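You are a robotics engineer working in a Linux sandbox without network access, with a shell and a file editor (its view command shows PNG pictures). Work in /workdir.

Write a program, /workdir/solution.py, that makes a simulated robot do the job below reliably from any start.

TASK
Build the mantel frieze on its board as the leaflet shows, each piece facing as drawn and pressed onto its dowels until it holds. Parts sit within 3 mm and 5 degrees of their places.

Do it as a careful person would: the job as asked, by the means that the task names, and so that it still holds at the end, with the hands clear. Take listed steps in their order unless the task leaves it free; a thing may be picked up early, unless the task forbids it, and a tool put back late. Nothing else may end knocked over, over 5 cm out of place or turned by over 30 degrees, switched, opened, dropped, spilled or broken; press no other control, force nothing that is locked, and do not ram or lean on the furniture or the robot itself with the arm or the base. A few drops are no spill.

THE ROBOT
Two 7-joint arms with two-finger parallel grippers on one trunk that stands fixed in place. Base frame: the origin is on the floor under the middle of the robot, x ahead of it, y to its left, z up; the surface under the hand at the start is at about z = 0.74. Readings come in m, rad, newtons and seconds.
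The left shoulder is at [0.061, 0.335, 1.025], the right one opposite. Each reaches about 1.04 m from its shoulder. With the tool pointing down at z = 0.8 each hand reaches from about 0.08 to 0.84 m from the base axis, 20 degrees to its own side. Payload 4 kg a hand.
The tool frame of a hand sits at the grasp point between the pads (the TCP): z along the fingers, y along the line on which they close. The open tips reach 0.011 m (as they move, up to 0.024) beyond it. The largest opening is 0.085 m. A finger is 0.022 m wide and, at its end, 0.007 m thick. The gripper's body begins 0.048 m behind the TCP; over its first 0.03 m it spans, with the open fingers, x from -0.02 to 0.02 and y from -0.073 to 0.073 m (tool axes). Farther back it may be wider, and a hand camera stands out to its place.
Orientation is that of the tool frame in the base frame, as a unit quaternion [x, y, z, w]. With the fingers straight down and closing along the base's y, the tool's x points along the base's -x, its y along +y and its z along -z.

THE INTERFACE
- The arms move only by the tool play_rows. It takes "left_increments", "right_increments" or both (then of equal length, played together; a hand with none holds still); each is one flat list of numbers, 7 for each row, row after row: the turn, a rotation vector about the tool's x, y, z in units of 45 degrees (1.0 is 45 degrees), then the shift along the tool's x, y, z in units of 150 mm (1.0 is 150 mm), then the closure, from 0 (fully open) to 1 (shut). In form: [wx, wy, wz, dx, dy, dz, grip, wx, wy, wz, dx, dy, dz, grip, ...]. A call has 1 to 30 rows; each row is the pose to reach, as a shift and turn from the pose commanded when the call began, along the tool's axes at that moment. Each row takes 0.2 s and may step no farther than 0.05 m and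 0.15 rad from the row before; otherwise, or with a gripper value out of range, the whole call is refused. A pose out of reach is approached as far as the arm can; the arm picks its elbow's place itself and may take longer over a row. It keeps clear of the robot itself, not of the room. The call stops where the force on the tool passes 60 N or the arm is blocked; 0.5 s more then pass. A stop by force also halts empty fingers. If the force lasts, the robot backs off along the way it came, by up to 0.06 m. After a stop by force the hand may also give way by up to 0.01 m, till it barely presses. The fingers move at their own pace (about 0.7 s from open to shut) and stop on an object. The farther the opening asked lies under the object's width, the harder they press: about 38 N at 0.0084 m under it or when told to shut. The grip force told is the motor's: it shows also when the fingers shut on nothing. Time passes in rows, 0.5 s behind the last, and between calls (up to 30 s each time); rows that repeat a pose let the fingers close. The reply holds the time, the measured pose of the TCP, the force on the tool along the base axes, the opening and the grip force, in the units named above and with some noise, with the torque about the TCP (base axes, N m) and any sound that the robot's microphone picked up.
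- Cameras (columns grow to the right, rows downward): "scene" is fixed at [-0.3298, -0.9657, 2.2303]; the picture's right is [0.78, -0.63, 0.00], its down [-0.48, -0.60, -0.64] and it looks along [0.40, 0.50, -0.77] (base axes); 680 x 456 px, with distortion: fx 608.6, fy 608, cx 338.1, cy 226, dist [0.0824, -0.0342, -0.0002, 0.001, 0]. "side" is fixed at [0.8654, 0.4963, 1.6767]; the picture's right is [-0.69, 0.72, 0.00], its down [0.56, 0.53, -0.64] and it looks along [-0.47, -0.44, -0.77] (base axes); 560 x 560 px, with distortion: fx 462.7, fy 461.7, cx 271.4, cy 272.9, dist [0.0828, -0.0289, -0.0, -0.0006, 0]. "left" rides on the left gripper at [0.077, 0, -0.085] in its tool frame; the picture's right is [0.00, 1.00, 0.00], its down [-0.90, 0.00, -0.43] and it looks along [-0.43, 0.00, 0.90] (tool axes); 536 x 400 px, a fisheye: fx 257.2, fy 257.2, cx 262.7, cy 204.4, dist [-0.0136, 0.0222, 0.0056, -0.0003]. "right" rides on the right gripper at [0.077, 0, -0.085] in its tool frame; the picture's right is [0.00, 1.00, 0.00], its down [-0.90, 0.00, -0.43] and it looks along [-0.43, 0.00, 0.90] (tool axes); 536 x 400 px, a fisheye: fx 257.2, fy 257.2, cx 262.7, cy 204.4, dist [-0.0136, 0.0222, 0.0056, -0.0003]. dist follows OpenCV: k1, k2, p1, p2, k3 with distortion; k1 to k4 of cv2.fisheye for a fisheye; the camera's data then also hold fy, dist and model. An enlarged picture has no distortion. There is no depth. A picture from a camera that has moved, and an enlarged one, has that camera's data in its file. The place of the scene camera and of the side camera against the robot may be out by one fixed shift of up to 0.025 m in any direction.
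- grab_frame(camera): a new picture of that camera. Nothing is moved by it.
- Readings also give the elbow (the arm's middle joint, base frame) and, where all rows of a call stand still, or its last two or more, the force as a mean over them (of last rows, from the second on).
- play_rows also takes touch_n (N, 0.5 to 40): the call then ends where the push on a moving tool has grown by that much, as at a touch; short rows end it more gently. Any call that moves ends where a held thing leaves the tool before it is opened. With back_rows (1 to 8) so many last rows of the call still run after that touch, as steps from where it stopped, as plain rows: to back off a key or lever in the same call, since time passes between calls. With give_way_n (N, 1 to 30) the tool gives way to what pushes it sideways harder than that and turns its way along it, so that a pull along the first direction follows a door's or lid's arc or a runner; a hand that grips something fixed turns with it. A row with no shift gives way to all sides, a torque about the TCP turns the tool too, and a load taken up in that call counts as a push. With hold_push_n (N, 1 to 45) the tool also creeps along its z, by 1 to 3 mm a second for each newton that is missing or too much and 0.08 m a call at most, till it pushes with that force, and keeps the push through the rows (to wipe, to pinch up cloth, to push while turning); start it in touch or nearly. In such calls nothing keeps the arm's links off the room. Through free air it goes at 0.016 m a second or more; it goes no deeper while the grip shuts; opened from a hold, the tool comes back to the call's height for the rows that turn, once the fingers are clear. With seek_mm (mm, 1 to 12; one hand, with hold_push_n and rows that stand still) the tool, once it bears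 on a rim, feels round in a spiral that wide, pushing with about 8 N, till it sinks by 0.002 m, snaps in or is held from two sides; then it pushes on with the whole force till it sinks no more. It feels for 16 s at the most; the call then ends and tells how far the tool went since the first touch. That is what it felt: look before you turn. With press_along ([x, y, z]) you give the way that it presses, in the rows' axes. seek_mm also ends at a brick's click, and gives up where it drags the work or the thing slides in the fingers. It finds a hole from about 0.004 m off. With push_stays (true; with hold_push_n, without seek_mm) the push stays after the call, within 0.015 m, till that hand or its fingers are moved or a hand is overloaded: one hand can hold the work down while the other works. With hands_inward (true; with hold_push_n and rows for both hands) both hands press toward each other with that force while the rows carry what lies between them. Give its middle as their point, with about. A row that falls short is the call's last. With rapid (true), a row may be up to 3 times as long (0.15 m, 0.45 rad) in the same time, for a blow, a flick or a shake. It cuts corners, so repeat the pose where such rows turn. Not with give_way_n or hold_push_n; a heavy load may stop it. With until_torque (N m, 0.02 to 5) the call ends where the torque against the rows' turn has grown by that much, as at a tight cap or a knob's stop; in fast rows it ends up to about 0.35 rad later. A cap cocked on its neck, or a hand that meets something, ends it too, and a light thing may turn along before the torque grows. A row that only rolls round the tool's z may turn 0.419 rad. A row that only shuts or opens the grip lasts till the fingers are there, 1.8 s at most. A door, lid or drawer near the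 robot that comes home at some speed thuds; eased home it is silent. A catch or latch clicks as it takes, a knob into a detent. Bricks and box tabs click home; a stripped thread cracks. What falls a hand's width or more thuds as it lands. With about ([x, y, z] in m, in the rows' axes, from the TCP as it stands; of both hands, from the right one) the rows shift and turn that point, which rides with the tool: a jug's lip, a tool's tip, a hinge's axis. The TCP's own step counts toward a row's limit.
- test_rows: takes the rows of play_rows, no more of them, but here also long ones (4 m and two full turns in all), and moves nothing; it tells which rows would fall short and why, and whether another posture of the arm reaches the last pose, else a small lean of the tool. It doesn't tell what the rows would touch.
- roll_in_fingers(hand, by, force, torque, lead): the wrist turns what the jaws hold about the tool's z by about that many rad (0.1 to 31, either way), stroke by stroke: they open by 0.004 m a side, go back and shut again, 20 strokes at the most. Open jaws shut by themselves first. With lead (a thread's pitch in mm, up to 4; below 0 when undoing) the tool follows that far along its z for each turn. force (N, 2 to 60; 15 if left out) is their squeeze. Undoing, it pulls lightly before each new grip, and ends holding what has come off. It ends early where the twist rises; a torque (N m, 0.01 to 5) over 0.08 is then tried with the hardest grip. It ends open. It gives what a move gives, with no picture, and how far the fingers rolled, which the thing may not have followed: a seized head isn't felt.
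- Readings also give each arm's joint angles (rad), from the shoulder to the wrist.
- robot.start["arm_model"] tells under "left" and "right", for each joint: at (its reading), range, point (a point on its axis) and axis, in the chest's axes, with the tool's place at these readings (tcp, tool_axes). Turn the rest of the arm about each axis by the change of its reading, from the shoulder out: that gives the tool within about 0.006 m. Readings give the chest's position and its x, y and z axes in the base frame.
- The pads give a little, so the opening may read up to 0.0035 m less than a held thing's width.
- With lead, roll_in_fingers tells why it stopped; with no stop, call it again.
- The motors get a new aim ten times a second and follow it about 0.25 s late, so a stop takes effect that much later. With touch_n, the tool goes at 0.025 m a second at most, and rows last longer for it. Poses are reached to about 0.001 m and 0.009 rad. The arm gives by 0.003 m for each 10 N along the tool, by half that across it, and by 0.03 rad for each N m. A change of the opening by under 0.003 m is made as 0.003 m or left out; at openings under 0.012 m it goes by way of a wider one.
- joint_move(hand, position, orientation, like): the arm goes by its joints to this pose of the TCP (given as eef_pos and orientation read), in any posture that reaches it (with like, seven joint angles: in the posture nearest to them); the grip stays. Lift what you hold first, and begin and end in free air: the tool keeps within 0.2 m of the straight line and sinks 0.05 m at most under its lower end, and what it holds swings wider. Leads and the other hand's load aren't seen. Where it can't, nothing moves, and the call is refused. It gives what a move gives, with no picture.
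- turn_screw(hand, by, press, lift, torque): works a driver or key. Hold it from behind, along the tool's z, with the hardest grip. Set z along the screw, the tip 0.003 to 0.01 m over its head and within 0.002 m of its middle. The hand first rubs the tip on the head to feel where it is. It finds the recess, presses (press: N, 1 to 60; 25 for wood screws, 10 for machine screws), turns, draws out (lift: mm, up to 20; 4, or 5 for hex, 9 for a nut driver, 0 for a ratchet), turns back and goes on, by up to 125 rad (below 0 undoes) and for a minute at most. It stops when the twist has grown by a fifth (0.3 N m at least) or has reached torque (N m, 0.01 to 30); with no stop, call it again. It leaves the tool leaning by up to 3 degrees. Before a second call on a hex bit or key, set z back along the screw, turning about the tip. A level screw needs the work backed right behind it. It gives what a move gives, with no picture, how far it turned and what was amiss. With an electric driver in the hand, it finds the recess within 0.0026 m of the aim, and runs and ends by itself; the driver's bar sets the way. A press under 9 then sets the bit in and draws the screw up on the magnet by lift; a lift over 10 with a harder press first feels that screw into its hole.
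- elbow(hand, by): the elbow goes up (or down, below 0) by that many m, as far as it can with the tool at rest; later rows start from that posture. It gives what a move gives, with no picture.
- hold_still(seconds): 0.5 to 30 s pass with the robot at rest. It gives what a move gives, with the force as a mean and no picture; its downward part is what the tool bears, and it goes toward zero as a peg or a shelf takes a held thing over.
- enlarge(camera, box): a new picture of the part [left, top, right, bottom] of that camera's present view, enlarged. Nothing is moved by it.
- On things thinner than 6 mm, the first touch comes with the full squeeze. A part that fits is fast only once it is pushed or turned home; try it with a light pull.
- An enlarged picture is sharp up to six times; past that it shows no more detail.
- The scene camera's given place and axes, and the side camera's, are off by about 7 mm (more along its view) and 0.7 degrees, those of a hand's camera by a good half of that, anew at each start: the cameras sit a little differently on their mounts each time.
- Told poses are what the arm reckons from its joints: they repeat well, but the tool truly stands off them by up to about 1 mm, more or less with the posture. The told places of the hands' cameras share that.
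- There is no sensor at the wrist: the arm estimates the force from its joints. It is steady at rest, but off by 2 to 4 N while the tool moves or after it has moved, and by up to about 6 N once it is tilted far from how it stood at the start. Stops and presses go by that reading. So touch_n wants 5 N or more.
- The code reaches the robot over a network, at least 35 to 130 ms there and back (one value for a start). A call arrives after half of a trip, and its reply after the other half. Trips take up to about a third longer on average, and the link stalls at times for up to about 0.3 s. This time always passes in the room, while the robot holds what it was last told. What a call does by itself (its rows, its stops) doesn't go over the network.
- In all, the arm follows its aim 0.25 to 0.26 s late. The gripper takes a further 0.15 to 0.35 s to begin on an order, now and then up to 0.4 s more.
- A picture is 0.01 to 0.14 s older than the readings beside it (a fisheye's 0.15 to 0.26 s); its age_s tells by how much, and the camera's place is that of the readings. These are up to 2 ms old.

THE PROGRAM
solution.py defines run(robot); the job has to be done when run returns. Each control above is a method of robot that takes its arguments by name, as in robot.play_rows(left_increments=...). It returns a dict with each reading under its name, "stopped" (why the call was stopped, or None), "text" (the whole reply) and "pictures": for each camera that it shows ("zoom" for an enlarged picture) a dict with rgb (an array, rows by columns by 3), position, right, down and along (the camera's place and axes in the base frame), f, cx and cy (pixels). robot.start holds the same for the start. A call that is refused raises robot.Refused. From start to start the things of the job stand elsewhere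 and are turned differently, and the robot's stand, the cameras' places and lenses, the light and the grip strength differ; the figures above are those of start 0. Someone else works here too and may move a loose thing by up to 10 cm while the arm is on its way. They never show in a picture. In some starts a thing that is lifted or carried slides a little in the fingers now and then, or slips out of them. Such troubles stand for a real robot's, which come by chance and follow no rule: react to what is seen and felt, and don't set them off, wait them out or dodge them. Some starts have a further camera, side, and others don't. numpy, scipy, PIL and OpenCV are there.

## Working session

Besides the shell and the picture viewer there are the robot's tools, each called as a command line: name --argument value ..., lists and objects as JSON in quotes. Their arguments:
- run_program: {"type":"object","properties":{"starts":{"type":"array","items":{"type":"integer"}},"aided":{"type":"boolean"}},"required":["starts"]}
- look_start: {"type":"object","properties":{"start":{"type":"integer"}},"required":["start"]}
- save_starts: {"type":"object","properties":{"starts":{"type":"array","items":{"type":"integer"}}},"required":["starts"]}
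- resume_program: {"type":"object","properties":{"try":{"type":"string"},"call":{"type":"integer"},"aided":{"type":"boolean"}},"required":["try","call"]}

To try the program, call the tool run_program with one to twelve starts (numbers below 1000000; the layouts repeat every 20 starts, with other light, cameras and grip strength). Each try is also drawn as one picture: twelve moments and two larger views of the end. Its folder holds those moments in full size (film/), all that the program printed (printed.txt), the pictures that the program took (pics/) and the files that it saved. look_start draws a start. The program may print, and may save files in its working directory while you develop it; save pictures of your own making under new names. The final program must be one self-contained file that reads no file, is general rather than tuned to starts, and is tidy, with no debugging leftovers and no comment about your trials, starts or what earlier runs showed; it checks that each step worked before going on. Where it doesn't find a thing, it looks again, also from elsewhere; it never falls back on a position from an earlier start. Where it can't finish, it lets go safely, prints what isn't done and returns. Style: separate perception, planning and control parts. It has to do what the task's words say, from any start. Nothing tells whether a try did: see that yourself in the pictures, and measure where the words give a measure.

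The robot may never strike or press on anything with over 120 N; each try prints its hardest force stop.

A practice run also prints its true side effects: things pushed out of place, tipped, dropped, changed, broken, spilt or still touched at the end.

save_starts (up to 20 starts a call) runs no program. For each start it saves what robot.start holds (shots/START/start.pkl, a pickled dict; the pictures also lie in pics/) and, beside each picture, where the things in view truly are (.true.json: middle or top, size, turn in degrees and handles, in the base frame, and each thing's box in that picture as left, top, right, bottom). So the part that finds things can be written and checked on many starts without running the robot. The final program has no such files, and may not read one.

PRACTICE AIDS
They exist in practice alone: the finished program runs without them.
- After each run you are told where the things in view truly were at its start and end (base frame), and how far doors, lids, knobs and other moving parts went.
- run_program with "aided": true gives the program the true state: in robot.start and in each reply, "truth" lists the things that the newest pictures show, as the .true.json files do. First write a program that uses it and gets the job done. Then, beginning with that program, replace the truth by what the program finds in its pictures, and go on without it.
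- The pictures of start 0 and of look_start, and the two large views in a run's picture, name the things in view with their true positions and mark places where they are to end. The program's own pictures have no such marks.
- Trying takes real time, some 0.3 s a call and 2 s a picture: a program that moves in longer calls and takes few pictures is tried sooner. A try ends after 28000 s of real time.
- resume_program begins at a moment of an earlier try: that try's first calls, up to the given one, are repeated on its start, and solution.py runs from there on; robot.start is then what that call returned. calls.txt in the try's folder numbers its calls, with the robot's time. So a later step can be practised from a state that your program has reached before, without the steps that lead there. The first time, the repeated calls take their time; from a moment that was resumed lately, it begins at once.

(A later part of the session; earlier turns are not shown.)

```bash
cd /workdir; cat src/40_reach.py src/45_plan.py
```

```text
# ======================================================================================
# Planning, part 1: what an arm can reach, and paths
# ======================================================================================

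HAND_DOWN = turn(EY, np.pi)


def hand_pose(position, yaw=0.0, pitch=0.0):
    """Tool pointing down, turned by yaw; a positive pitch swings the camera's side down."""
    return shift(*position) @ turn(EZ, yaw) @ turn(EY, -pitch) @ HAND_DOWN


def straight(start, goal, step, count=None, turn_step=0.12):
    twist = to_twist(inverse(start) @ goal)
    count = count or int(np.ceil(max(np.linalg.norm(twist[:3]) / step,
                                     np.linalg.norm(twist[3:]) / turn_step, 0.5)))
    return [start @ from_twist(twist * (k + 1) / count) for k in range(count)]


def swing_and_spin(tool):
    """A tool's attitude as a spin about the vertical, followed by a swing away from it."""
    axis = np.cross(-EZ, tool[:3, 2])
    swing = unit(axis) * np.arctan2(np.linalg.norm(axis), -tool[2, 2])
    return swing, heading(from_twist(np.r_[0, 0, 0, -swing]) @ tool @ HAND_DOWN)


class Reach:
    """The arm as shoulder, elbow and wrist, with the elbow up and a little outward."""

    SPAN = (0.27, 0.733)
    BEND = 1.95
    RAISE = 80 * DEG    # of the upper arm: through the upright, the shoulder's joints would flip
    ROLL = 3.2      # a little past the joint's stop: the elbow makes up for that

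    def __init__(self, model, start):
        axes, origin = np.array(start["chest axes"]), np.array(start["chest position"])
        points = np.array(model["point"]) @ axes + origin
        tcp = np.array(model["tcp"]) @ axes + origin
        self.shoulder, self.side = points[1], np.sign(points[1, 1])
        self.upper, self.fore = np.linalg.norm(points[[3, 5]] - points[[1, 3]], axis=1)
        self.hand = np.linalg.norm(tcp - points[5])
        tool = pose((np.array(model["tool_axes"]) @ axes).T, tcp)
        self.roll_sign = np.sign(np.array(model["axis"][6]) @ axes @ tool[:3, 2])
        self.roll_zero = 0.0
        self.roll_zero = model["at"][6] - self._roll(tool, unit(points[5] - points[3]))

    def wrist(self, tools):
        return tools[..., :3, 3] - self.hand * tools[..., :3, 2]

    def _roll(self, tools, forearm):
        across, along = (tools[..., :3, 1] * forearm).sum(-1), (tools[..., :3, 0] * forearm).sum(-1)
        return wrap(self.roll_zero - self.roll_sign * np.arctan2(across, along))

    def posture(self, tools):
        """Span from shoulder to wrist; the wrist's bend, its part that folds the way the elbow
        does, and its roll."""
        line = self.wrist(tools) - self.shoulder
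        span = np.linalg.norm(line, axis=-1, keepdims=True)
        line = line / span
        foot = np.clip((self.upper ** 2 - self.fore ** 2 + span ** 2) / (2 * span), 0, self.upper)
        outward = self.side * unit(np.cross(EZ, line))
        raised = unit(self.side * np.cross(line, outward) + 0.25 * outward)
        forearm = unit((span - foot) * line - np.sqrt(self.upper ** 2 - foot ** 2) * raised)
        bend = np.arccos(np.clip((forearm * tools[..., :3, 2]).sum(-1), -1, 1))
        fold = (np.cross(forearm, tools[..., :3, 2]) * np.cross(raised, line)).sum(-1)
        return span[..., 0], bend, fold, self._roll(tools, forearm)

    def strain(self, tools):
        """Zero for easy poses, growing toward the arm's limits, infinite beyond them."""
        span, bend, fold, roll = self.posture(tools)
        near_limits = (np.maximum(span - 0.69, 0) / 0.04 + np.maximum(0.33 - span, 0) / 0.06
                       + np.maximum(np.abs(roll) - 2.85, 0) / 0.4 + np.maximum(0.45 - fold, 0) / 0.3)
        line = self.wrist(tools) - self.shoulder
        possible = ((span > self.SPAN[0]) & (span < self.SPAN[1]) & (bend < self.BEND) & (fold > 0.15)
                    & (np.linalg.norm(line[..., :2], axis=-1) > self._nearest(line[..., 2])))
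        return np.where(possible, near_limits, np.inf)

    def _nearest(self, height):
        """How near the wrist may come to the shoulder's vertical, at this height over the shoulder."""
        drop = self.upper * np.sin(self.RAISE) - height
        return self.upper * np.cos(self.RAISE) + np.sqrt(np.maximum(self.fore ** 2 - drop ** 2, 0))

    def pulled_in(self, tool):
        """The pose, shifted level toward or away from the shoulder as far as the reach demands."""
        line = self.wrist(tool) - self.shoulder
        near, far = np.sqrt(np.maximum(np.square(self.SPAN) - line[2] ** 2, 0))
        flat = np.linalg.norm(line[:2])
        return shift(*line[:2] * (np.clip(flat, max(near, self._nearest(line[2])), far) / flat - 1)) @ tool

    def sweep(self, start, goal, roll):
        """A way from pose to pose that spins the way round that the wrist's roll allows."""
        (swing0, spin0), (swing1, spin1) = swing_and_spin(start), swing_and_spin(goal)
        ways = []
        for spin in wrap(spin1 - spin0) + 2 * np.pi * np.array([0, -1, 1]):
            length = max((abs(spin) + np.linalg.norm(swing1 - swing0)) / 0.12,
                         np.linalg.norm(goal[:3, 3] - start[:3, 3]) / 0.035)
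            tools = np.array([shift(*start[:3, 3] * (1 - share) + goal[:3, 3] * share)
                              @ from_twist(np.r_[0, 0, 0, swing0 * (1 - share) + swing1 * share])
                              @ turn(EZ, spin0 + spin * share) @ HAND_DOWN
                              for share in np.linspace(0, 1, int(length) + 2)])
            rolls = np.unwrap(np.r_[roll, self.posture(tools)[3]])
            ways.append((max(abs(rolls[-1]), self.ROLL), abs(spin), list(tools)))
        return min(ways, key=lambda way: way[:2])[2]


# ======================================================================================
# Planning, part 2: grips, and the moves that bring a piece to its place
# ======================================================================================

FINGER_SLACK = 8 * MM       # the fingers open this much wider than the piece
LIFT = shift(z=46 * MM)     # every grip must also be in reach this far up
STEEPEST = 62 * DEG


def tilt_of(tools):
    return np.arccos(np.clip(-tools[..., 2, 2], -1, 1))


class Grips:
    """The ways to hold one kind of piece: tool poses in the piece's frame, widths and costs."""

    def __init__(self, kind):
        self.groups, poses, costs = [], [], []
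        for axis, extra in kind.pinches.items():
            width = kind.high[axis] - kind.low[axis]
            tools, cost = self._across(kind, axis, width)
            if not len(tools):
                continue
            palm = Boxes([(np.eye(4), [*hand_boxes(width)[6:],
                                       ((-0.019, -width / 2, -0.06), (0.019, width / 2, finger_reach(width) - (0.052 if width < 0.035 else 0.046)))])])
            free = palm.gaps(tools, Boxes([(np.eye(4), kind.boxes)]), 5 * MM) > 3 * MM
            self.groups.append((width, len(poses) + np.arange(free.sum())))
            poses.extend(tools[free])
            costs.extend(cost[free] + extra)
        self.poses, self.costs = np.array(poses), np.array(costs)
        self.widths = np.concatenate([np.full(len(members), width) for width, members in self.groups])

    @staticmethod
    def _across(kind, axis, width):
        closing, first, second = np.roll(np.eye(3), -axis, 0)
        low, high = np.clip(kind.boxes[0], -0.06, 0.06)
        low[axis] = high[axis] = kind.middle[axis]
        face = np.array(list(itertools.product(*[np.arange(a + 0.5 * MM, b, MM) if b > a else [a]
                                                 for a, b in zip(low, high)])))
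        floors = [-rest[2, :3] for rest in kind.rests] + [-rest[2, :3] * (-1, -1, 1) for rest in kind.rests[1:]
                                                         if len(kind.symmetries) == 2]
        angles, gaps = np.arange(0, 360, 10), [1.7, 5.5, 10, 18, 27]        # gaps: under the fingertips
        offsets = [0] if kind is ROSETTE else [0, 3.5, -3.5, 7, -7, 12, -12, 18, -18]
        if kind.is_long:
            angles, gaps, offsets = np.arange(0, 360, 7.5), gaps + [8.7, 14, 29], [0, 6, -6, 12, -12, 19, -19, 27, -27]
        tools, costs = [], []
        for angle, offset in itertools.product(angles * DEG, offsets):
            along = np.cos(angle) * first + np.sin(angle) * second
            across = np.cross(closing, along)
            line = (low + high) / 2 + offset * MM * across
            depths = {round(((kind.hull.corners @ down).max() - line @ down - gap - 0.011 * abs(across @ down))
                            / (along @ down), 4)
                      for down in floors if along @ down > np.cos(STEEPEST)
                      for gap in np.array(gaps) * MM}
            for depth in depths:
                tip = line + depth * along
                behind = (tip - face) @ along
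                held = (np.abs((face - tip) @ across) < 0.011) & (behind > 0) & (behind < 0.036)
                if held.sum() < 70:
                    continue
                lever = face[held].mean(0) - kind.middle
                cost = (2.0 * max(1 - held.sum() / 240, 0) ** 1.5
                        + (lever[1] / 0.016 if kind.is_long else np.linalg.norm(lever) / 0.018) ** 2)
                for side in (1, -1) if cost < 2.5 else ():
                    tools.append(pose(np.c_[side * across, side * closing, along], tip - finger_reach(width) * along))
                    costs.append(cost)
        return np.array(tools), np.array(costs)


class Move:
    """One arm takes a piece from one pose to another: a slot, or a spot on the table."""

    def __init__(self, piece, arm, start, hold, width, goal, slot):
        self.piece, self.arm, self.start, self.goal, self.slot = piece, arm, start, goal, slot
        self.hold, self.width = hold, width     # the tool's pose in the piece's frame; the width gripped


class Planner:
    """Chooses grips, moves and poses of the hands, from the scene as it is believed to be."""

    REGRIP_COST = 2.5

    def __init__(self, scene, arms):
        self.scene, self.arms = scene, arms
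        self.grips = {kind: Grips(kind) for kind in LEAFLET_ORDER}
        self.failures = []      # (arm, tool pose) that did not work

    def _strain(self, arm, tools, lifts=(np.eye(4), LIFT)):
        strain = np.mean([arm.reach.strain(lift @ tools) for lift in lifts], 0)
        for failed, tool in self.failures:
            if failed is arm:
                strain = strain + 2.0 * ((np.linalg.norm(tools[..., :3, 3] - tool[:3, 3], axis=-1) < 0.03)
                                         & ((tools[..., :3, :3] * tool[:3, :3]).sum((-1, -2)) > 2.85))
        return strain

    def _rate(self, grips, places, obstacles=None, easy_tilt=38 * DEG):
        """Cost of each arm and grip at each of these poses, which differ only by level moves."""
        costs = np.full((len(places), len(self.arms), len(grips.poses)), np.inf, np.float32)
        for width, members in grips.groups:
            hand = Boxes([(np.eye(4), hand_boxes(width, FINGER_SLACK))])
            tools = places[0] @ grips.poses[members]
            members = members[(tilt_of(tools) < STEEPEST) & (hand.lowest(tools) > self.scene.table_height + 1.0 * MM)]
            tools = np.array(places)[:, None] @ grips.poses[members]
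            cost = np.stack([self._strain(arm, tools) for arm in self.arms], 1) + (tilt_of(tools[0]) / easy_tilt) ** 2
            if obstacles is not None:
                open_ = np.isfinite(cost).any(1)
                gaps = np.zeros(open_.shape)
                gaps[open_] = hand.gaps(tools[open_], obstacles, 5 * MM)
                cost += np.where(gaps < 1.0 * MM, np.inf, 0.5 * (1 - gaps / (5 * MM)) ** 2)[:, None]
            costs[:, :, members] = cost
        return costs.reshape(len(places), -1)

    def _spots(self, piece, obstacles):
        """Free spots on the table: some that both arms reach best, some roomy ones near the piece."""
        points = Grid(self.scene.table_outline.min(0), self.scene.table_outline.max(0), 0.015,
                      self.scene.table_height + 0.008).points.reshape(-1, 3)
        local = np.einsum("pni,nij->pnj", points[:, None] - obstacles.middles, obstacles.axes)
        room = np.linalg.norm(np.maximum(np.abs(local) - obstacles.halves, 0), axis=2).min(1)
        room = np.minimum(room, self.scene.inside_table(points) - 0.015)
        stretch = np.array([np.linalg.norm(points[:, :2] - arm.reach.shoulder[:2], axis=1) for arm in self.arms])
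        detour = np.linalg.norm(points - piece.middle, axis=1)
        spots = []
        for order, least, spacing in ((stretch.max(0), 0.04, 0.03), (stretch.max(0), 0.07, 0.05),
                                      (detour + np.abs(stretch.min(0) - 0.5), 0.07, 0.07)):
            order = np.where(room > least, order, np.inf)
            for _ in range(12):
                best = order.argmin()
                if np.isfinite(order[best]):
                    spots.append((points[best], 1.5 * detour[best] + max(0.08 - room[best], 0) / 0.06))
                    order[np.linalg.norm(points - points[best], axis=1) < spacing] = np.inf
        return spots

    def _stages(self, piece, obstacles, rests):
        """Poses to set a piece down in, with their costs: one pair of arrays for each way to rest."""
        kind, spots = piece.kind, self._spots(piece, obstacles)
        body = Boxes([(np.eye(4), kind.boxes)])
        for rest in rests if spots else ():
            places = np.array([shift(*spot[:2], self.scene.table_height) @ turn(EZ, yaw) @ rest
                               for spot, _ in spots for yaw in np.arange(12) * 30 * DEG])
            corners = np.swapaxes(places[:, :3, :3] @ kind.hull.corners.T, 1, 2) + places[:, None, :3, 3]
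            free = (body.gaps(places, obstacles, 0.02) > 0.012) & (self.scene.inside_table(corners).min(1) > 0.015)
            if free.any():
                yield places[free], np.repeat([extra for _, extra in spots], 12)[free]

    def clearance(self, arm, places):
        """Room round the hand that lets go of its load at each of these poses."""
        hand = Boxes([(np.eye(4), hand_boxes(arm.width, FINGER_SLACK))])
        return hand.gaps(places @ arm.hold, self.scene.obstacles(without=arm.load), 5 * MM)

    def resting_place(self, arm):
        """A pose on the table in which the arm can leave its load as it now holds it, or None."""
        piece = arm.load
        for places, costs in self._stages(piece, self.scene.obstacles(without=piece), [piece.kind.nearest_rest(piece.pose)]):
            tools = places @ arm.hold
            costs = costs + self._strain(arm, tools) + 0.4 * turn_between(arm.aim, tools)
            costs[self.clearance(arm, places) < 3 * MM] = np.inf
            if np.isfinite(costs.min()):
                return places[costs.argmin()]
        return None

    def _takings(self, piece, obstacles):
        """Cost of each arm and grip at the piece as it lies, with a row for each of its symmetries."""
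        grips = self.grips[piece.kind]
        costs = [self._rate(grips, [piece.pose @ symmetry], obstacles) for symmetry in piece.kind.symmetries]
        return np.concatenate(costs) + np.tile(grips.costs, len(self.arms))

    def _move(self, piece, takings, choice, goal, slot=None):
        grips = self.grips[piece.kind]
        arm, grip = divmod(choice, len(grips.poses))
        start = piece.pose @ piece.kind.symmetries[takings[:, choice].argmin()]
        return Move(piece, self.arms[arm], start, grips.poses[grip], grips.widths[grip], goal, slot)

    def crowding(self, piece):
        """The loose pieces that lie close to this one, the closest first."""
        body = Boxes([(np.eye(4), piece.kind.boxes)])
        gaps = {other: body.gaps(piece.pose[None], Boxes([(other.pose, other.kind.boxes)]), 0.06)[0]
                for other in self.scene.loose if other is not piece}
        return sorted((other for other in gaps if gaps[other] < 0.05), key=gaps.get)

    def move_aside(self, piece, crowded):
        """A move that leaves the piece on the table, well away from the crowded one, or None."""
        obstacles = self.scene.obstacles(without=piece)
        takings = self._takings(piece, obstacles)
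        room = [(crowded.pose, [(crowded.kind.low - 0.03, crowded.kind.high + 0.03)])]
        for places, extras in self._stages(piece, self.scene.obstacles(piece, room), [piece.kind.nearest_rest(piece.pose)]):
            extras = extras + 0.4 * turn_between(piece.pose, places)
            best = np.argsort((self._rate(self.grips[piece.kind], places) + takings.min(0)).min(1) + extras)[:20]
            costs = self._rate(self.grips[piece.kind], places[best], obstacles) + takings.min(0) + extras[best, None]
            stage, choice = np.unravel_index(costs.argmin(), costs.shape)
            if np.isfinite(costs[stage, choice]):
                return self._move(piece, takings, choice, places[best[stage]])
        return None

    def next_move(self, piece):
        """The first move of the cheapest way to bring the piece to a free slot, or None."""
        kind, obstacles = piece.kind, self.scene.obstacles(without=piece)
        grips = self.grips[kind]
        gripping = np.tile(grips.costs, len(self.arms))
        ends = [(self.scene.board @ slot @ symmetry, slot)
                for slot in self.scene.free_slots(kind) for symmetry in kind.symmetries]
        takings = self._takings(piece, obstacles)
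        at_end = self._rate(grips, [end for end, _ in ends], obstacles, 25 * DEG)
        first, last = takings.min(0), at_end.min(0)
        direct = (first + last).argmin()
        cost = first[direct] + last[direct]
        if cost > self.REGRIP_COST + first.min() + (last + gripping).min():
            rest = kind.nearest_rest(piece.pose)
            for rests, count in (([kind.rests[0]], 1), (kind.rests if rest[2, 2] < -0.5 else [kind.rests[0], rest], 3)):
                staged = self._by_stages(piece, obstacles, rests, count, first, last, cost)
                if staged:
                    return self._move(piece, takings, *staged)
                if np.isfinite(cost):
                    break
        return self._move(piece, takings, direct, *ends[at_end[:, direct].argmin()]) if np.isfinite(cost) else None

    def _by_stages(self, piece, obstacles, rests, count, first, last, ceiling):
        """First grip and first stage of the best way by up to so many stages, if it beats the ceiling.

        Grips at a stage are only checked against the obstacles once a best way leads through it."""
        grips = self.grips[piece.kind]
        gripping = np.tile(grips.costs, len(self.arms)).astype(np.float32)
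        groups = list(self._stages(piece, obstacles, rests))
        if not groups:
            return None
        stages, extras = map(np.concatenate, zip(*groups))
        costs, extras = np.concatenate([self._rate(grips, places) for places, _ in groups]), extras + self.REGRIP_COST
        checked = set()
        while len(checked) < 150:
            onward, levels = last, []
            for _ in range(count):
                from_stage = (costs + (gripping + onward)).min(1) + extras
                levels.append((onward, from_stage))
                onward = np.minimum(last, (costs + from_stage[:, None].astype(np.float32)).min(0))
            choice = grip = (first + onward).argmin()
            if not first[choice] + onward[choice] < ceiling - 1e-3:
                return None
            chain = []
            for onward, from_stage in levels[::-1]:
                stage = (costs[:, grip] + from_stage).argmin()
                if last[grip] <= costs[stage, grip] + from_stage[stage]:
                    break
                chain.append(stage)
                grip = (costs[stage] + gripping + onward).argmin()
            if checked.issuperset(chain):
                return choice, stages[chain[0]]
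            for stage in set(chain) - checked:
                costs[stage] = self._rate(grips, [stages[stage]], obstacles)[0]
                checked.add(stage)
        return None

    def press_pose(self, piece, offset):
        """Arm and pose whose shut fingertips bear on the crown of a piece that is home, or None."""
        kind, hand = piece.kind, Boxes([(np.eye(4), hand_boxes(0.0))])
        tools, costs = [], []
        for yaw, pitch, aside in itertools.product(np.arange(24) * 15 * DEG, np.arange(-40, 41, 8) * DEG,
                                                   np.array([0, 2, 4, 6]) * MM):
            tool = hand_pose((0, 0, 0), yaw, pitch)
            bearing = tool[:3, :3] @ (0.011 * np.sign(pitch), 0, finger_reach(0.0))
            if not pitch or aside <= 2 * MM:
                tools.append(piece.pose @ shift(*kind.crown + np.r_[offset + (kind.away * aside, 0), 0] - bearing) @ tool)
                costs.append((pitch / (20 * DEG)) ** 2 + 0.3 * bool(pitch) + aside / 0.01)
        tools = np.array(tools)
        gaps = hand.gaps(tools, self.scene.obstacles(without=piece), 4 * MM)
        clear = hand.gaps(shift(z=2 * MM) @ tools, Boxes([(piece.pose, kind.boxes)]), 2 * MM) > 1.0 * MM
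        costs = np.where(clear & (gaps > 1.2 * MM), costs + (1 - gaps / (4 * MM)) ** 2, np.inf)
        costs = np.array([costs + self._strain(arm, tools) + 3 * np.linalg.norm(arm.aim[:3, 3] - piece.middle)
                          + 0.4 * turn_between(arm.aim, tools) for arm in self.arms])
        arm, best = np.unravel_index(costs.argmin(), costs.shape)
        return (self.arms[arm], tools[best]) if np.isfinite(costs[arm, best]) else None

    def viewpoint(self, arm, target, distance, sight=-EZ, attitude=None, wide=None):
        """Cost and pose of a hand that sees the target from about that distance and direction.

        It may be asked to keep near an attitude, or to lay the picture's width along a line."""
        tools = VIEWING_ATTITUDES.copy()
        sights = tools[:, :3, :3] @ CLEAR_SIGHT
        tools[:, :3, 3] = target - distance * sights - tools[:, :3, :3] @ arm.mount[:3, 3]
        costs = (self._strain(arm, tools, (np.eye(4),)) + 2 * np.linalg.norm(target - arm.reach.shoulder)
                 + (np.arccos(np.clip(sights @ unit(np.asarray(sight)), -1, 1)) / (14 * DEG)) ** 2
                 + (0.4 * turn_between(arm.aim, tools) if attitude is None else 2 * turn_between(attitude, tools)))
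        if wide is not None:
            costs += 12 * (1 - (tools[:, :3, 1] @ wide) ** 2)
        order = np.argsort(costs)[:min(300, np.isfinite(costs).sum())]
        hand = Boxes([(np.eye(4), hand_boxes(arm.opening))])
        obstacles = self._obstacles_for(arm) if self.arms[1 - self.arms.index(arm)].load else self.scene.obstacles()
        free = order[hand.gaps(tools[order], obstacles, 0.03) > 0.025]
        return (costs[free[0]], tools[free[0]]) if len(free) else (np.inf, None)

    def clear_above(self, arm):
        """The lowest pose straight over the hand's at which the fingers can open and shut freely."""
        hand = Boxes([(np.eye(4), [box for opening in np.linspace(0, max(arm.width, arm.opening), 5)
                                   for box in hand_boxes(opening)[:4]])])
        tools = np.array([shift(z=height) @ arm.aim for height in np.arange(0, 0.1, 0.005)])
        free = hand.gaps(tools, self.scene.obstacles(), 0.01) > 0.006
        return tools[free.argmax() if free.any() else -1]

    def _obstacles_for(self, arm):
        other = self.arms[1 - self.arms.index(arm)]
        room = hand_boxes(other.opening) + np.array([-0.015, 0.015])[:, None]
        return self.scene.obstacles(arm.load, [(other.aim, room)])

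    def route(self, arm, goal):
        """Rows that lead straight up, across just over everything on the way, and straight down."""
        carried = [(inverse(arm.hold), arm.load.kind.boxes)] if arm.load else []
        widths = (arm.width,) if arm.load else (arm.width, arm.opening)
        body = Boxes([(np.eye(4), hand_boxes(width)) for width in widths] + carried)
        obstacles = self._obstacles_for(arm)
        way = arm.reach.sweep(arm.aim, goal, arm.joints[6])
        lowest = body.lowest(np.array(way))
        best, best_gap = None, -np.inf
        for floor in self.scene.table_height + np.array([0.04, 0.052, 0.066, 0.085, 0.12, 0.18, 0.28]):
            across = [arm.reach.pulled_in(shift(z=max(floor - low, 0)) @ tool) for tool, low in zip(way, lowest)]
            dense = across[:1] + [tool for a, b in zip(across, across[1:]) for tool in straight(a, b, 0.012)]
            gap = body.gaps(np.array(dense), obstacles, 0.011).min()
            if gap > best_gap + 1e-4:
                best, best_gap = across, gap
            if gap > 0.0105:
                break
        rows = straight(arm.aim, best[0], 0.015) + best[:1]
        for a, b in zip(best, best[1:]):
            rows += straight(a, b, 0.045, turn_step=0.14)
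        return rows + best[-1:] + straight(best[-1], goal, 0.015)


CLEAR_SIGHT = np.array([-np.sin(7 * DEG), 0, np.cos(7 * DEG)])      # from the camera, past the fingers
VIEWING_ATTITUDES = np.array([hand_pose((0, 0, 0), yaw * DEG, pitch * DEG) @ turn(EX, roll * DEG)
                              for yaw in range(0, 360, 15) for pitch in range(-57, 44, 10)
                              for roll in range(-40, 41, 10)])
```

```bash
cd /workdir; cat src/60_control.py hooks.py; cat sub.py t8.py rv.py seg.sh
```

```text
# ======================================================================================
# Control, part 1: the arms, through the robot's calls
# ======================================================================================

class Setback(Exception):
    """A step did not work out; the job goes on from a fresh look."""


class GiveUp(Exception):
    """The job cannot be finished."""


class Arm:
    """One arm: its readings, the pose it was last told to take, its camera and its load."""

    def __init__(self, name, start):
        self.name = name
        self.side = 1 if name == "left" else -1
        self.read(start)
        self.aim = self.pose
        self.opening = MAX_OPENING
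        self.load, self.hold = None, None       # the piece in the fingers; the tool's pose in its frame
        self.load_width = 0.0
        self.lens = start["pictures"][name]
        self.told_mount = inverse(self.pose) @ told_camera_pose(self.lens)
        self.mount = self.told_mount
        self.table_warmth = 0.0
        self.board = None                       # the board's pose as this arm reckons it
        self.reach = Reach(start["arm_model"][name], start)
        self.home = hand_pose((0.35, 0.62 * self.side, 1.0), np.pi)

    def read(self, reply):
        rotation = Rotation.from_quat(reply[self.name + "_orientation"]).as_matrix()
        self.pose = pose(rotation, reply[self.name + "_eef_pos"])
        self.force = np.array(reply.get(self.name + "_mean force", reply[self.name + "_force"]))
        self.width = reply[self.name + "_gripper_width"]
        self.joints = np.array(reply[self.name + "_joint angles"])

    def rows(self, poses):
        back, closure = inverse(self.aim), float(np.clip(1 - self.opening / MAX_OPENING, 0, 1))
        twists = [to_twist(back @ p) for p in poses]
        return [float(v) for t in twists for v in (*t[3:] / (np.pi / 4), *t[:3] / 0.15, closure)]

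    def lens_box(self, points):
        """The part of the fisheye picture that holds these points."""
        x, y, z = apply(inverse(self.pose @ self.mount), points).T
        radius = np.hypot(x, y) + 1e-9
        angle = np.arctan2(radius, z)
        bent = angle * np.polyval([*self.lens["dist"][::-1], 1], angle ** 2) * self.lens["f"] / radius
        pixels = np.c_[x * bent + self.lens["cx"], y * bent + self.lens["cy"]]
        size = np.array(self.lens["rgb"].shape[1::-1])
        low = np.clip(pixels.min(0), 0, size - 40)
        return [int(v) for v in (*low, *np.clip(pixels.max(0), low + 39, size - 1))]

    def blockers(self, tool, margin, count=None):
        return [(tool, Convex(box_corners(*box)), margin) for box in hand_boxes(self.width)[:count]]


class Body:
    """Both arms.  A path is a list of tool poses in the base frame, one for each row."""

    def __init__(self, robot):
        self.robot = robot
        self.arms = [Arm(name, robot.start) for name in ("left", "right")]
        self.sounds = ""

    def other(self, arm):
        return self.arms[1 - self.arms.index(arm)]

    def _call(self, control, **arguments):
        try:
            reply = getattr(self.robot, control)(**arguments)
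        except self.robot.Refused as refusal:
            raise Setback(f"the robot refused a call: {refusal}")
        self.sounds += str(reply.get("heard", ""))
        return reply

    def _move(self, arm, goal, pressing, control, **arguments):
        """One call that moves the arm toward the goal; False if the robot stopped it early."""
        reply = self._call(control, **arguments)
        for each in self.arms:
            each.read(reply)
        miss = to_twist(inverse(goal) @ arm.pose)
        share = 0 if pressing else 0.4 if np.linalg.norm(miss[:3]) < 1.5 * MM else 0.8
        arm.aim = arm.pose if reply["stopped"] else goal @ from_twist(share * miss)     # readings scatter round the aim
        if arm.load and "left the tool" in str(reply["stopped"]):
            raise Setback(f"the {arm.load.kind.name} slipped out of the fingers")
        return not reply["stopped"]

    def play(self, arm, path, pressing=False, **options):
        """Play the path; False if the robot stopped it early."""
        while path:
            path = straight(arm.aim, path[0], 0.048, turn_step=0.145) + path[1:]
            part, path = path[:20], path[20:]
            if not self._move(arm, part[-1], pressing, "play_rows", **{arm.name + "_increments": arm.rows(part)}, **options):
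                return False
        return True

    def change_posture(self, arm, joints):
        """Keep the hand's pose, with the joints as near to these angles as can be."""
        self._move(arm, arm.aim, False, "joint_move", hand=arm.name, position=arm.aim[:3, 3].tolist(),
                   orientation=Rotation.from_matrix(arm.aim[:3, :3]).as_quat().tolist(), like=list(joints))

    def glide(self, arm, goal, step=0.02, rest=2, **options):
        return self.play(arm, straight(arm.aim, goal, step) + [goal] * rest, **options)

    def set_fingers(self, arm, opening):
        arm.opening = min(opening, MAX_OPENING)
        self.play(arm, [arm.aim], pressing=True)

    def look(self, arm, points, margin=1.0 * MM):
        """An enlarged picture round these points; the view also tells where the tool was."""
        picture = self._call("enlarge", camera=arm.name, box=arm.lens_box(points))["pictures"]["zoom"]
        tool, other = told_camera_pose(picture) @ inverse(arm.told_mount), self.other(arm)
        tool[:3, 3] = arm.pose[:3, 3]       # the picture has the finer attitude, the arm the truer position
        view = View(picture, tool @ arm.mount, arm.blockers(tool, margin, 7) + other.blockers(other.pose, margin))
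        view.tool = tool
        view.warmth -= arm.table_warmth
        return view

    def look_ahead(self, arm, field, margin=1.0 * MM):
        """A picture of a field that is given in the camera's own frame."""
        return self.look(arm, apply(arm.pose @ arm.mount, field), margin)




# ---------------- development only ----------------
import pickle,time,os,traceback
np.set_printoptions(precision=4,suppress=True,linewidth=170)
def tw(T): return ' '.join(f'{v:.1f}' for v in to_twist(T)*[1e3,1e3,1e3,57.3,57.3,57.3])
class Counter:
    def __init__(s,robot): s.r=robot; s.n=0; s.start=robot.start; s.Refused=robot.Refused; s.last=robot.start; s.truth=None
    def __getattr__(s,k):
        def f(**a):
            r=getattr(s.r,k)(**a); s.n+=1
            if 'time' in r and 'left_eef_pos' in r: s.last=r
            if r.get('stopped') or r.get('heard'): log('   !',str(r.get('stopped')).replace('the force on the tool changed by as much as was asked; the commanded pose now lies on the row\'s line, as far along as the tool got','touch'),r.get('heard'))
            if k=='joint_move': log('   joint_move',a['hand'],r[a['hand']+'_joint angles'])
            return r
        return f
T0=time.time(); ROBOT=None; VIEWS=[]
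def log(*a): print(f'[{ROBOT.n} {ROBOT.last["time"]:.0f}s {time.time()-T0:.0f}]',*a,flush=True)
def hook(owner,name,after=None,before=None):
    old=owner[name] if isinstance(owner,dict) else getattr(owner,name)
    def new(*a,**k):
        if before: before(*a,**k)
        r=old(*a,**k)
        if after: after(r,*a,**k)
        return r
    owner.__setitem__(name,new) if isinstance(owner,dict) else setattr(owner,name,new)
G=globals()
def ki(k): return LEAFLET_ORDER.index(k)
def rest_i(p): return [i for i,r in enumerate(p.kind.rests) if r is p.kind.nearest_rest(p.pose)][0]
def pname(p): return f'{p.kind.name[:4]}{rest_i(p)}({p.middle[0]:.3f},{p.middle[1]:.3f},{heading(p.pose@inverse(p.kind.nearest_rest(p.pose)))/DEG:.0f}) {p.score:.2f}'+(f' ASKEW z{p.middle[2]:.3f} up{p.pose[2,:3].round(2)}' if p.askew else '')
def state(job):
    sc=job.scene
    return dict(scene=(sc.table_height,sc.table_outline,sc.board,sc.stand),focus=job.focus,
        pieces=[(ki(p.kind),p.pose,p.score,None if p.slot is None else [i for i,s in enumerate(p.kind.slots) if s is p.slot][0],p.holds,p.inspected,p.askew) for p in sc.pieces],
        arms=[{k:v for k,v in a.__dict__.items() if k not in('reach','load','lens','home')} for a in job.body.arms])
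def restore(job,st):
    sc=job.scene; sc.table_height,sc.table_outline,sc.board,sc.stand=st['scene']; job.focus=st['focus']
    for k,T,score,slot,holds,insp,*rest in st['pieces']:
        p=Piece(LEAFLET_ORDER[k],T,score); p.slot=None if slot is None else p.kind.slots[slot]; p.holds,p.inspected=holds,insp; p.askew=bool(rest and rest[0]); sc.pieces.append(p)
    for a,d in zip(job.body.arms,st['arms']): d.pop('home',0); a.__dict__.update(d)
def on_look(v,body,arm,*a,**k):
    v.call=ROBOT.n; VIEWS.append(dict(call=ROBOT.n,arm=arm.name,state=state(JOB),camera=v.camera,tool=v.tool,f=v.f,cx=v.centre[0],cy=v.centre[1],jpg=cv2.imencode('.png',v.rgb,[cv2.IMWRITE_PNG_COMPRESSION,1])[1],load=[JOB.scene.pieces.index(x.load) if x.load else None for x in body.arms]))
    with open('views.pkl','ab') as f: pickle.dump(VIEWS.pop(),f)
hook(Body,'look',on_look)
hook(G,'solve_mount',lambda r,views,fits,m,b: log('mount',tw(inverse(m)@r[0]),'board',tw(r[1]),f'rms {r[2]:.2f}',[len(f.matches[0].points)//2 for f in fits]))
hook(G,'refresh',lambda r,sc,*a,**k: log('refresh',[sum(p.kind is k for p in sc.loose) for k in LEAFLET_ORDER],', '.join(map(pname,r))))
LAST={}
hook(G,'read_profile',lambda r,p,*a: log('profile',pname(p)))
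hook(G,'fit_on_table',lambda r,*a,**k: LAST.update(fit=r))
hook(G,'fit_freely',lambda r,*a,**k: LAST.update(fit=r))
hook(G,'search_window',lambda r,sc,maps,kind,c,*a: log('  window',c,r and f'{r.support:.2f} {r.evidence:.3f} {tw(r.pose)}'))
hook(G,'search',lambda r,sc,views,kind,point,rad,outward: log('SEARCH',[v.call for v in views],ki(kind),tuple(point.round(3).tolist()),tuple(outward.round(2).tolist()),'->',r and pname(r)))
hook(G,'track',lambda r,sc,v,p: log('track',r,f'{LAST["fit"].support:.2f}',tw(inverse(LAST['p'])@LAST['fit'].pose)),lambda sc,v,p: LAST.update(p=p.pose))
hook(G,'board_in_view',lambda r,sc,v,guess,focus,*a,**k: LAST.update(b=LAST.get('b','')+' B '+tw(shift(*-focus)@r@inverse(guess)@shift(*focus))))
def on_held(r,sc,views,p,tool,search):
    d=inverse(sc.board)@r.pose; s=min(p.kind.slots,key=lambda s:abs(s[1,3]-d[1,3])); d=min((inverse(s)@d@y for y in p.kind.symmetries),key=lambda d:abs(heading(d)))
    slide=inverse(tool)@r.pose@inverse(p.pose)@tool
    if np.linalg.norm(slide[:3,3])>3*MM or turn_between(np.eye(4),slide)>3.5*DEG: SLIDES.append(ROBOT.n)
    log(f'  held {r.support:.2f} slide',tw(slide),'| at',tw(d),'|',LAST.pop('b',''))
hook(G,'locate_held',on_held)
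hook(Planner,'next_move',lambda m,pl,p: m and log(f'MOVE {p.kind.name} {m.arm.name} w{m.width*1e3:.0f} tilt {tilt_of(m.start@m.hold)/DEG:.0f}/{tilt_of(m.goal@m.hold)/DEG:.0f}', 'to',m.goal[:3,3].round(3),'slot' if m.slot is not None else 'stage','q',m.arm.joints[:3]))
def on_play(r,body,arm,path,pressing=False,**k):
    m=to_twist(inverse(path[-1])@arm.pose)
    if r and not pressing and len(path)>6 and (np.linalg.norm(m[:3])>4*MM or np.linalg.norm(m[3:])>2*DEG):
        log('   MISS',arm.name,tw(inverse(path[-1])@arm.pose),'goal',path[-1][:3,3],'z',path[-1][:3,2],'x',path[-1][:3,0],'post',np.array(arm.reach.posture(path[-1])),'q',arm.joints,ROBOT.last['text'][:220].replace('\n',' | '))
hook(Body,'play',on_play)
def on_glide(r,body,arm,path,pressing=False,**k):
    if pressing and len(path)>1: LAST['push']=LAST.get('push','')+f' {arm.pose[2,3]*1e3:.1f}:{arm.force[0]:.0f},{arm.force[1]:.0f},{arm.force[2]:.0f}'
hook(Body,'play',on_glide)
hook(Handler,'push',lambda r,h,arm,tool: log('  push','snap' in h.body.sounds,arm.name,f'tilt {tilt_of(tool)/DEG:.0f} z0 {tool[2,3]*1e3:.1f}',LAST.pop('push','')))
hook(Handler,'slide_on',lambda r,h,arm,goal: log('  slide',LAST['push'].count(':')>1 and (STUCK.append(ROBOT.n) or 'STUCK') or '',LAST.pop('push','')),lambda h,arm,goal: LAST.pop('push',''))
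hook(G,'board_rise',lambda r,*a: (log(f'  board rise {r*1e3:.1f}'),SETBACKS.append((ROBOT.n,f'redo {r*1e3:.0f}'))))
hook(Planner,'move_aside',lambda m,pl,p,c: log('ASIDE',pname(p),m and (m.arm.name,m.goal[:3,3].round(3),round(heading(m.goal)/DEG))))
STUCK=[]
hook(Handler,'release',before=lambda h,arm: log('  release',LAST.pop('push','')))
hook(Handler,'pick',lambda r,h,m: log(f'  picked w{m.arm.width*1e3:.1f}',m.arm.force))
def checkpoint(job,kind):
    pickle.dump(state(job),open(f'state{ROBOT.n}.pkl','wb')); log('== checkpoint',kind.name)
hook(Job,'move_one',before=checkpoint)
SETBACKS=[]; SLIDES=[]
def short(t): return t.replace('the ','').replace(' of fingers','')[:60]
hook(Setback,'__init__',lambda r,s,*a: (log('SETBACK',*a),SETBACKS.append((ROBOT.n,short(a[0])))))
hook(GiveUp,'__init__',lambda r,s,*a: (log('GIVEUP',*a),SETBACKS.append((ROBOT.n,'GIVEUP',short(a[0])))))
RESUME=None; DROPS=0; DROP_KINDS=range(7); STOP=None
def dropping_carry(self,arm,goal,old=Handler.carry):
    k=ki(arm.load.kind)
    if k in DROP_KINDS and RNG.random()<DROPS and LAST.get('dropped')!=len(self.scene.placed):
        LAST['dropped']=len(self.scene.placed)
        path=self.planner.route(arm,goal@arm.hold); n=max(2,int(len(path)*RNG.uniform(0.35,1)))
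        self.body.play(arm,path[:max(n-3,1)]); piece,arm.load=arm.load,None
        part=path[max(n-3,1):n+3]; part=straight(arm.aim,part[0],0.045)+part[1:]; rows=np.reshape(arm.rows(part),(-1,7)); rows[1:,6]=max(0,1-(arm.width+0.012)/MAX_OPENING)
        self.body._move(arm,part[-1],False,'play_rows',**{arm.name+'_increments':rows.ravel().tolist()})
        arm.opening=arm.width+0.008; self.body.glide(arm,shift(z=0.03)@arm.aim); arm.load=piece
        raise Setback('TEST DROP '+piece.kind.name[:4])
    old(self,arm,goal)
Handler.carry=dropping_carry
def run(robot):
    global ROBOT,JOB,RNG
    ROBOT=Counter(robot); RNG=np.random.default_rng()
    if RESUME:
        first=pickle.load(open(f'/workdir/runs/{RESUME[0]}/start.pkl','rb')); ROBOT.start=first; ROBOT.n=RESUME[1]
    pickle.dump(dict(ROBOT.start),open('start.pkl','wb'))
    JOB=Job(ROBOT)
    if RESUME: restore(JOB,pickle.load(open(f'/workdir/runs/{RESUME[0]}/state{RESUME[1]}.pkl','rb')))
    if STOP: JOB.missing=lambda old=JOB.missing: old() if len(old())>18-STOP else []
    try:
        try: JOB.build()
        except GiveUp: pass
        JOB.clear_hands()
    except Exception as e: print(traceback.format_exc()[-2500:]); SETBACKS.append(('CRASH',repr(e)))
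    print(' '*2800)
    import resource; log(resource.getrusage(0).ru_maxrss//1000,'MB END',sum(p.holds for p in JOB.scene.pieces),'hold;',SETBACKS,'slides',SLIDES,'stuck',STUCK)
def sub(f,*pairs):
    s=open(f).read()
    for a,b in zip(pairs[::2],pairs[1::2]):
        assert a in s,(f,a)
        s=s.replace(a,b)
    open(f,'w').write(s)
def between(f,a,b):
    s=open(f).read(); i=s.index(a); return s[i:s.index(b,i)] if b else s[i:]
from rv import *
import dev
run,calls,k,point=sys.argv[1],eval(sys.argv[2]),int(sys.argv[3]),np.array(eval(sys.argv[4]))
R=load_run(run); V=[view_from(R[c]) for c in calls]; sc=scene_from(R[calls[0]]['state']); kind=LEAFLET_ORDER[k]
print([ (len(k.shape.edges),int(k.shape.edges[:,12].sum())) for k in LEAFLET_ORDER])
t=time.time()
old=dev.fit_freely
def ff(*a):
    r=old(*a); print(f'{time.time()-t:.1f} {r.support:.2f} {r.evidence:.3f}',tw(r.pose),'from',tw(a[2].pose),is_possible(sc,Piece(kind,r.pose))); return r
dev.fit_freely=ff
p=find_fallen(sc,V,kind,point); print(time.time()-t,p and p.middle)
ims=[draw(v,[(kind.shape,p.pose)] if p else []) for v in V]
for v in V:
    m=EdgeMap(v,sc,np.r_[point[:2],.765],0.2); ims.append(cv2.resize(cv2.cvtColor((255*(m.layers.max(0)+.2)).astype(np.uint8),cv2.COLOR_GRAY2BGR),(536,536)))
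mont(ims,'v/a.png',len(V),1)
from dev import *
def load_run(run):
    V=[]; f=open(f'runs/{run}/views.pkl','rb')
    while f.peek(1):
        d=pickle.load(f); V+=d if isinstance(d,list) else [d]
    return {d['call']:d for d in V}
def scene_from(st):
    sc=Scene(); sc.table_height,sc.table_outline,sc.board,sc.stand=st['scene']
    for k,T,score,slot,holds,insp,*rest in st['pieces']:
        p=Piece(LEAFLET_ORDER[k],T,score); p.slot=None if slot is None else p.kind.slots[slot]; p.holds=holds; p.askew=bool(rest and rest[0]); sc.pieces.append(p)
    return sc
def view_from(d):
    arms={a['name']:a for a in d['state']['arms']}; a=arms[d['arm']]; o=arms['left' if d['arm']=='right' else 'right']
    bl=[(d['tool'],Convex(box_corners(*b)),1*MM) for b in hand_boxes(a['width'])[:7]]+[(o['pose'],Convex(box_corners(*b)),1*MM) for b in hand_boxes(o['width'])]
    v=View(dict(rgb=cv2.imdecode(d['jpg'],1),f=d['f'],cx=d['cx'],cy=d['cy']),d['camera'],bl); v.tool=d['tool']; v.warmth-=a['table_warmth']; v.arm=a
    return v
def tw(T): return ' '.join(f'{v:.1f}' for v in to_twist(T)*[1e3,1e3,1e3,57.3,57.3,57.3])
if __name__=='__main__':
    R=load_run(sys.argv[1]); ims=[]
    for c in eval(sys.argv[2]):
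        d=R[c]; v=view_from(d); sc=scene_from(d['state'])
        ims.append(draw(v,[(p.kind.shape,p.pose) for p in sc.pieces] if len(sys.argv)>3 else [],text=str(c)))
    mont(ims,'v/a.png',min(3,len(ims)),1 if len(ims)<7 else 0.8)
#!/bin/bash
# seg.sh run from to
grep -v '^ *$' /workdir/runs/$1/printed.txt | awk -F'[][ ]' -v a=$2 -v b=$3 '$2>=a && $2<=b' | cut -c1-${4:-230}
```

```bash
cd /workdir; ls runs; grep -n "SETBACK\|SEARCH\|window" runs/023_start9/printed.txt | cut -c1-220; tail -2 runs/023_start9/printed.txt | cut -c1-600; cat dev.py; cat mont.py
```

```text
002_start1
003_start1
004_start1
005_start1
006_start1
007_start1
008_start1
009_start1
010_start1
011_start0
012_start0
013_start0
014_start1
014_start10
014_start2
014_start3
014_start4
014_start5
014_start6
014_start7
014_start8
014_start9
015_start0
016_start0
017_start0
017_start1
018_start0
018_start2
018_start3
018_start4
018_start5
018_start6
019_start5
020_start1
020_start5
021_start10
021_start11
021_start12
021_start13
021_start6
021_start7
021_start8
021_start9
022_start13
023_start13
023_start6
023_start9
168:[503 1039s 450] SETBACK the rounded moulding slipped out of the fingers
169:[510 1050s 470]   window [0.3774 0.2807 0.7648] 0.59 0.357 391.6 66.4 759.1 0.2 -134.0 -0.2
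170:[510 1050s 470] SEARCH [506, 508, 510] 4 (0.377, 0.281, 0.74) (-0.01, 1.0, -0.0) -> roun2(0.382,0.066,-0) 0.36 ASKEW z0.750 up[ 0.72  0.   -0.69]
172:[515 1079s 479] SETBACK there is no way to bring the rounded moulding to its place
173:[524 1101s 502]   window [0.3819 0.2814 0.7648] 0.69 0.474 377.8 65.7 765.1 179.9 0.2 -0.8
174:[524 1101s 502] SEARCH [519, 521, 524] 4 (0.382, 0.281, 0.74) (-0.0, 1.0, 0.0) -> roun1(0.378,0.066,-171) 0.47 ASKEW z0.752 up[-0.01  0.   -1.  ]
176:[529 1130s 510] SETBACK there is no way to bring the rounded moulding to its place
177:[538 1153s 533]   window [0.3772 0.2808 0.7648] 0.69 0.418 377.9 65.8 765.9 180.0 0.2 0.3
178:[538 1153s 533] SEARCH [533, 535, 538] 4 (0.377, 0.281, 0.74) (-0.0, 1.0, 0.0) -> roun2(0.378,0.066,163) 0.42 ASKEW z0.753 up[ 0.  0. -1.]
180:[543 1181s 541] SETBACK there is no way to bring the rounded moulding to its place
181:[552 1204s 565]   window [0.3775 0.2808 0.7648] 0.76 0.413 377.9 66.0 739.0 0.3 0.0 0.1
182:[552 1204s 565] SEARCH [547, 549, 552] 4 (0.377, 0.281, 0.74) (-0.0, 1.0, -0.0) -> roun0(0.378,0.066,0) 0.41
189:[568 1258s 583] SETBACK the rounded moulding slipped out of the fingers
190:[575 1269s 602]   window [0.3792 0.2801 0.7648] 0.74 0.378 378.1 67.3 739.1 0.2 -0.1 -0.0
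191:[575 1269s 602] SEARCH [571, 573, 575] 4 (0.379, 0.28, 0.74) (0.0, 1.0, -0.0) -> roun0(0.378,0.067,-0) 0.38
267:[773 1678s 790] SETBACK the tall block does not lie in the fingers as it should
271:[790 1720s 804] SEARCH [783, 788, 790] 5 (0.557, -0.263, 0.74) (0.0, 1.0, 0.0) -> None
                                                                                                                                                                                                                                                                                                                                                                                                                                                                                                                                                                                                                        
[949 2030s 942] 400 MB END 18 hold; [(503, 'rounded moulding slipped out'), (515, 'there is no way to bring rounded moulding to its place'), (529, 'there is no way to bring rounded moulding to its place'), (543, 'there is no way to bring rounded moulding to its place'), (568, 'rounded moulding slipped out'), (773, 'tall block does not lie in fingers as it should')] slides [239, 773, 882] stuck [238, 387, 418, 446, 665, 827]
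import glob,pickle,sys,time
def load(upto='99'):
    return ''.join(open(f).read() for f in sorted(glob.glob('/workdir/src/*.py')) if f.split('/')[-1][:2]<=upto)
exec(compile(load(),'built','exec'))
np.set_printoptions(precision=4,suppress=True,linewidth=170)
from mont import mont
def draw(view,items,scale=1,text=''):
    im=cv2.resize(view.rgb[...,::-1],None,fx=scale,fy=scale,interpolation=cv2.INTER_CUBIC)
    for k,(shape,place) in enumerate(items):
        p,_=shape.visible_edges(apply(inverse(place),view.eye)); p=apply(place,p); p=p[view.shows(p)]
        for q in (view.project(p)+0.5)*scale-0.5:
            cv2.circle(im,(int(q[0]*16),int(q[1]*16)),10,[(0,255,0),(255,0,255),(0,255,255)][k%3],-1,cv2.LINE_AA,4)
    cv2.putText(im,text,(5,18),0,0.55,(0,0,255),2)
    return im
import sys, cv2, numpy as np
def mont(files, out, cols, scale=1.0):
    ims=[cv2.imread(f) if isinstance(f,str) else f for f in files]
    ims=[cv2.resize(i,None,fx=scale,fy=scale,interpolation=cv2.INTER_CUBIC if scale>1 else cv2.INTER_AREA) for i in ims if i is not None]
    h=max(i.shape[0] for i in ims); w=max(i.shape[1] for i in ims)
    rows=(len(ims)+cols-1)//cols
    M=np.zeros((rows*h,cols*w,3),np.uint8)
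    for k,i in enumerate(ims):
        M[(k//cols)*h:(k//cols)*h+i.shape[0],(k%cols)*w:(k%cols)*w+i.shape[1]]=i
    cv2.imwrite(out,M)
if __name__=='__main__':
    mont(sys.argv[4:],sys.argv[1],int(sys.argv[2]),float(sys.argv[3]))
```

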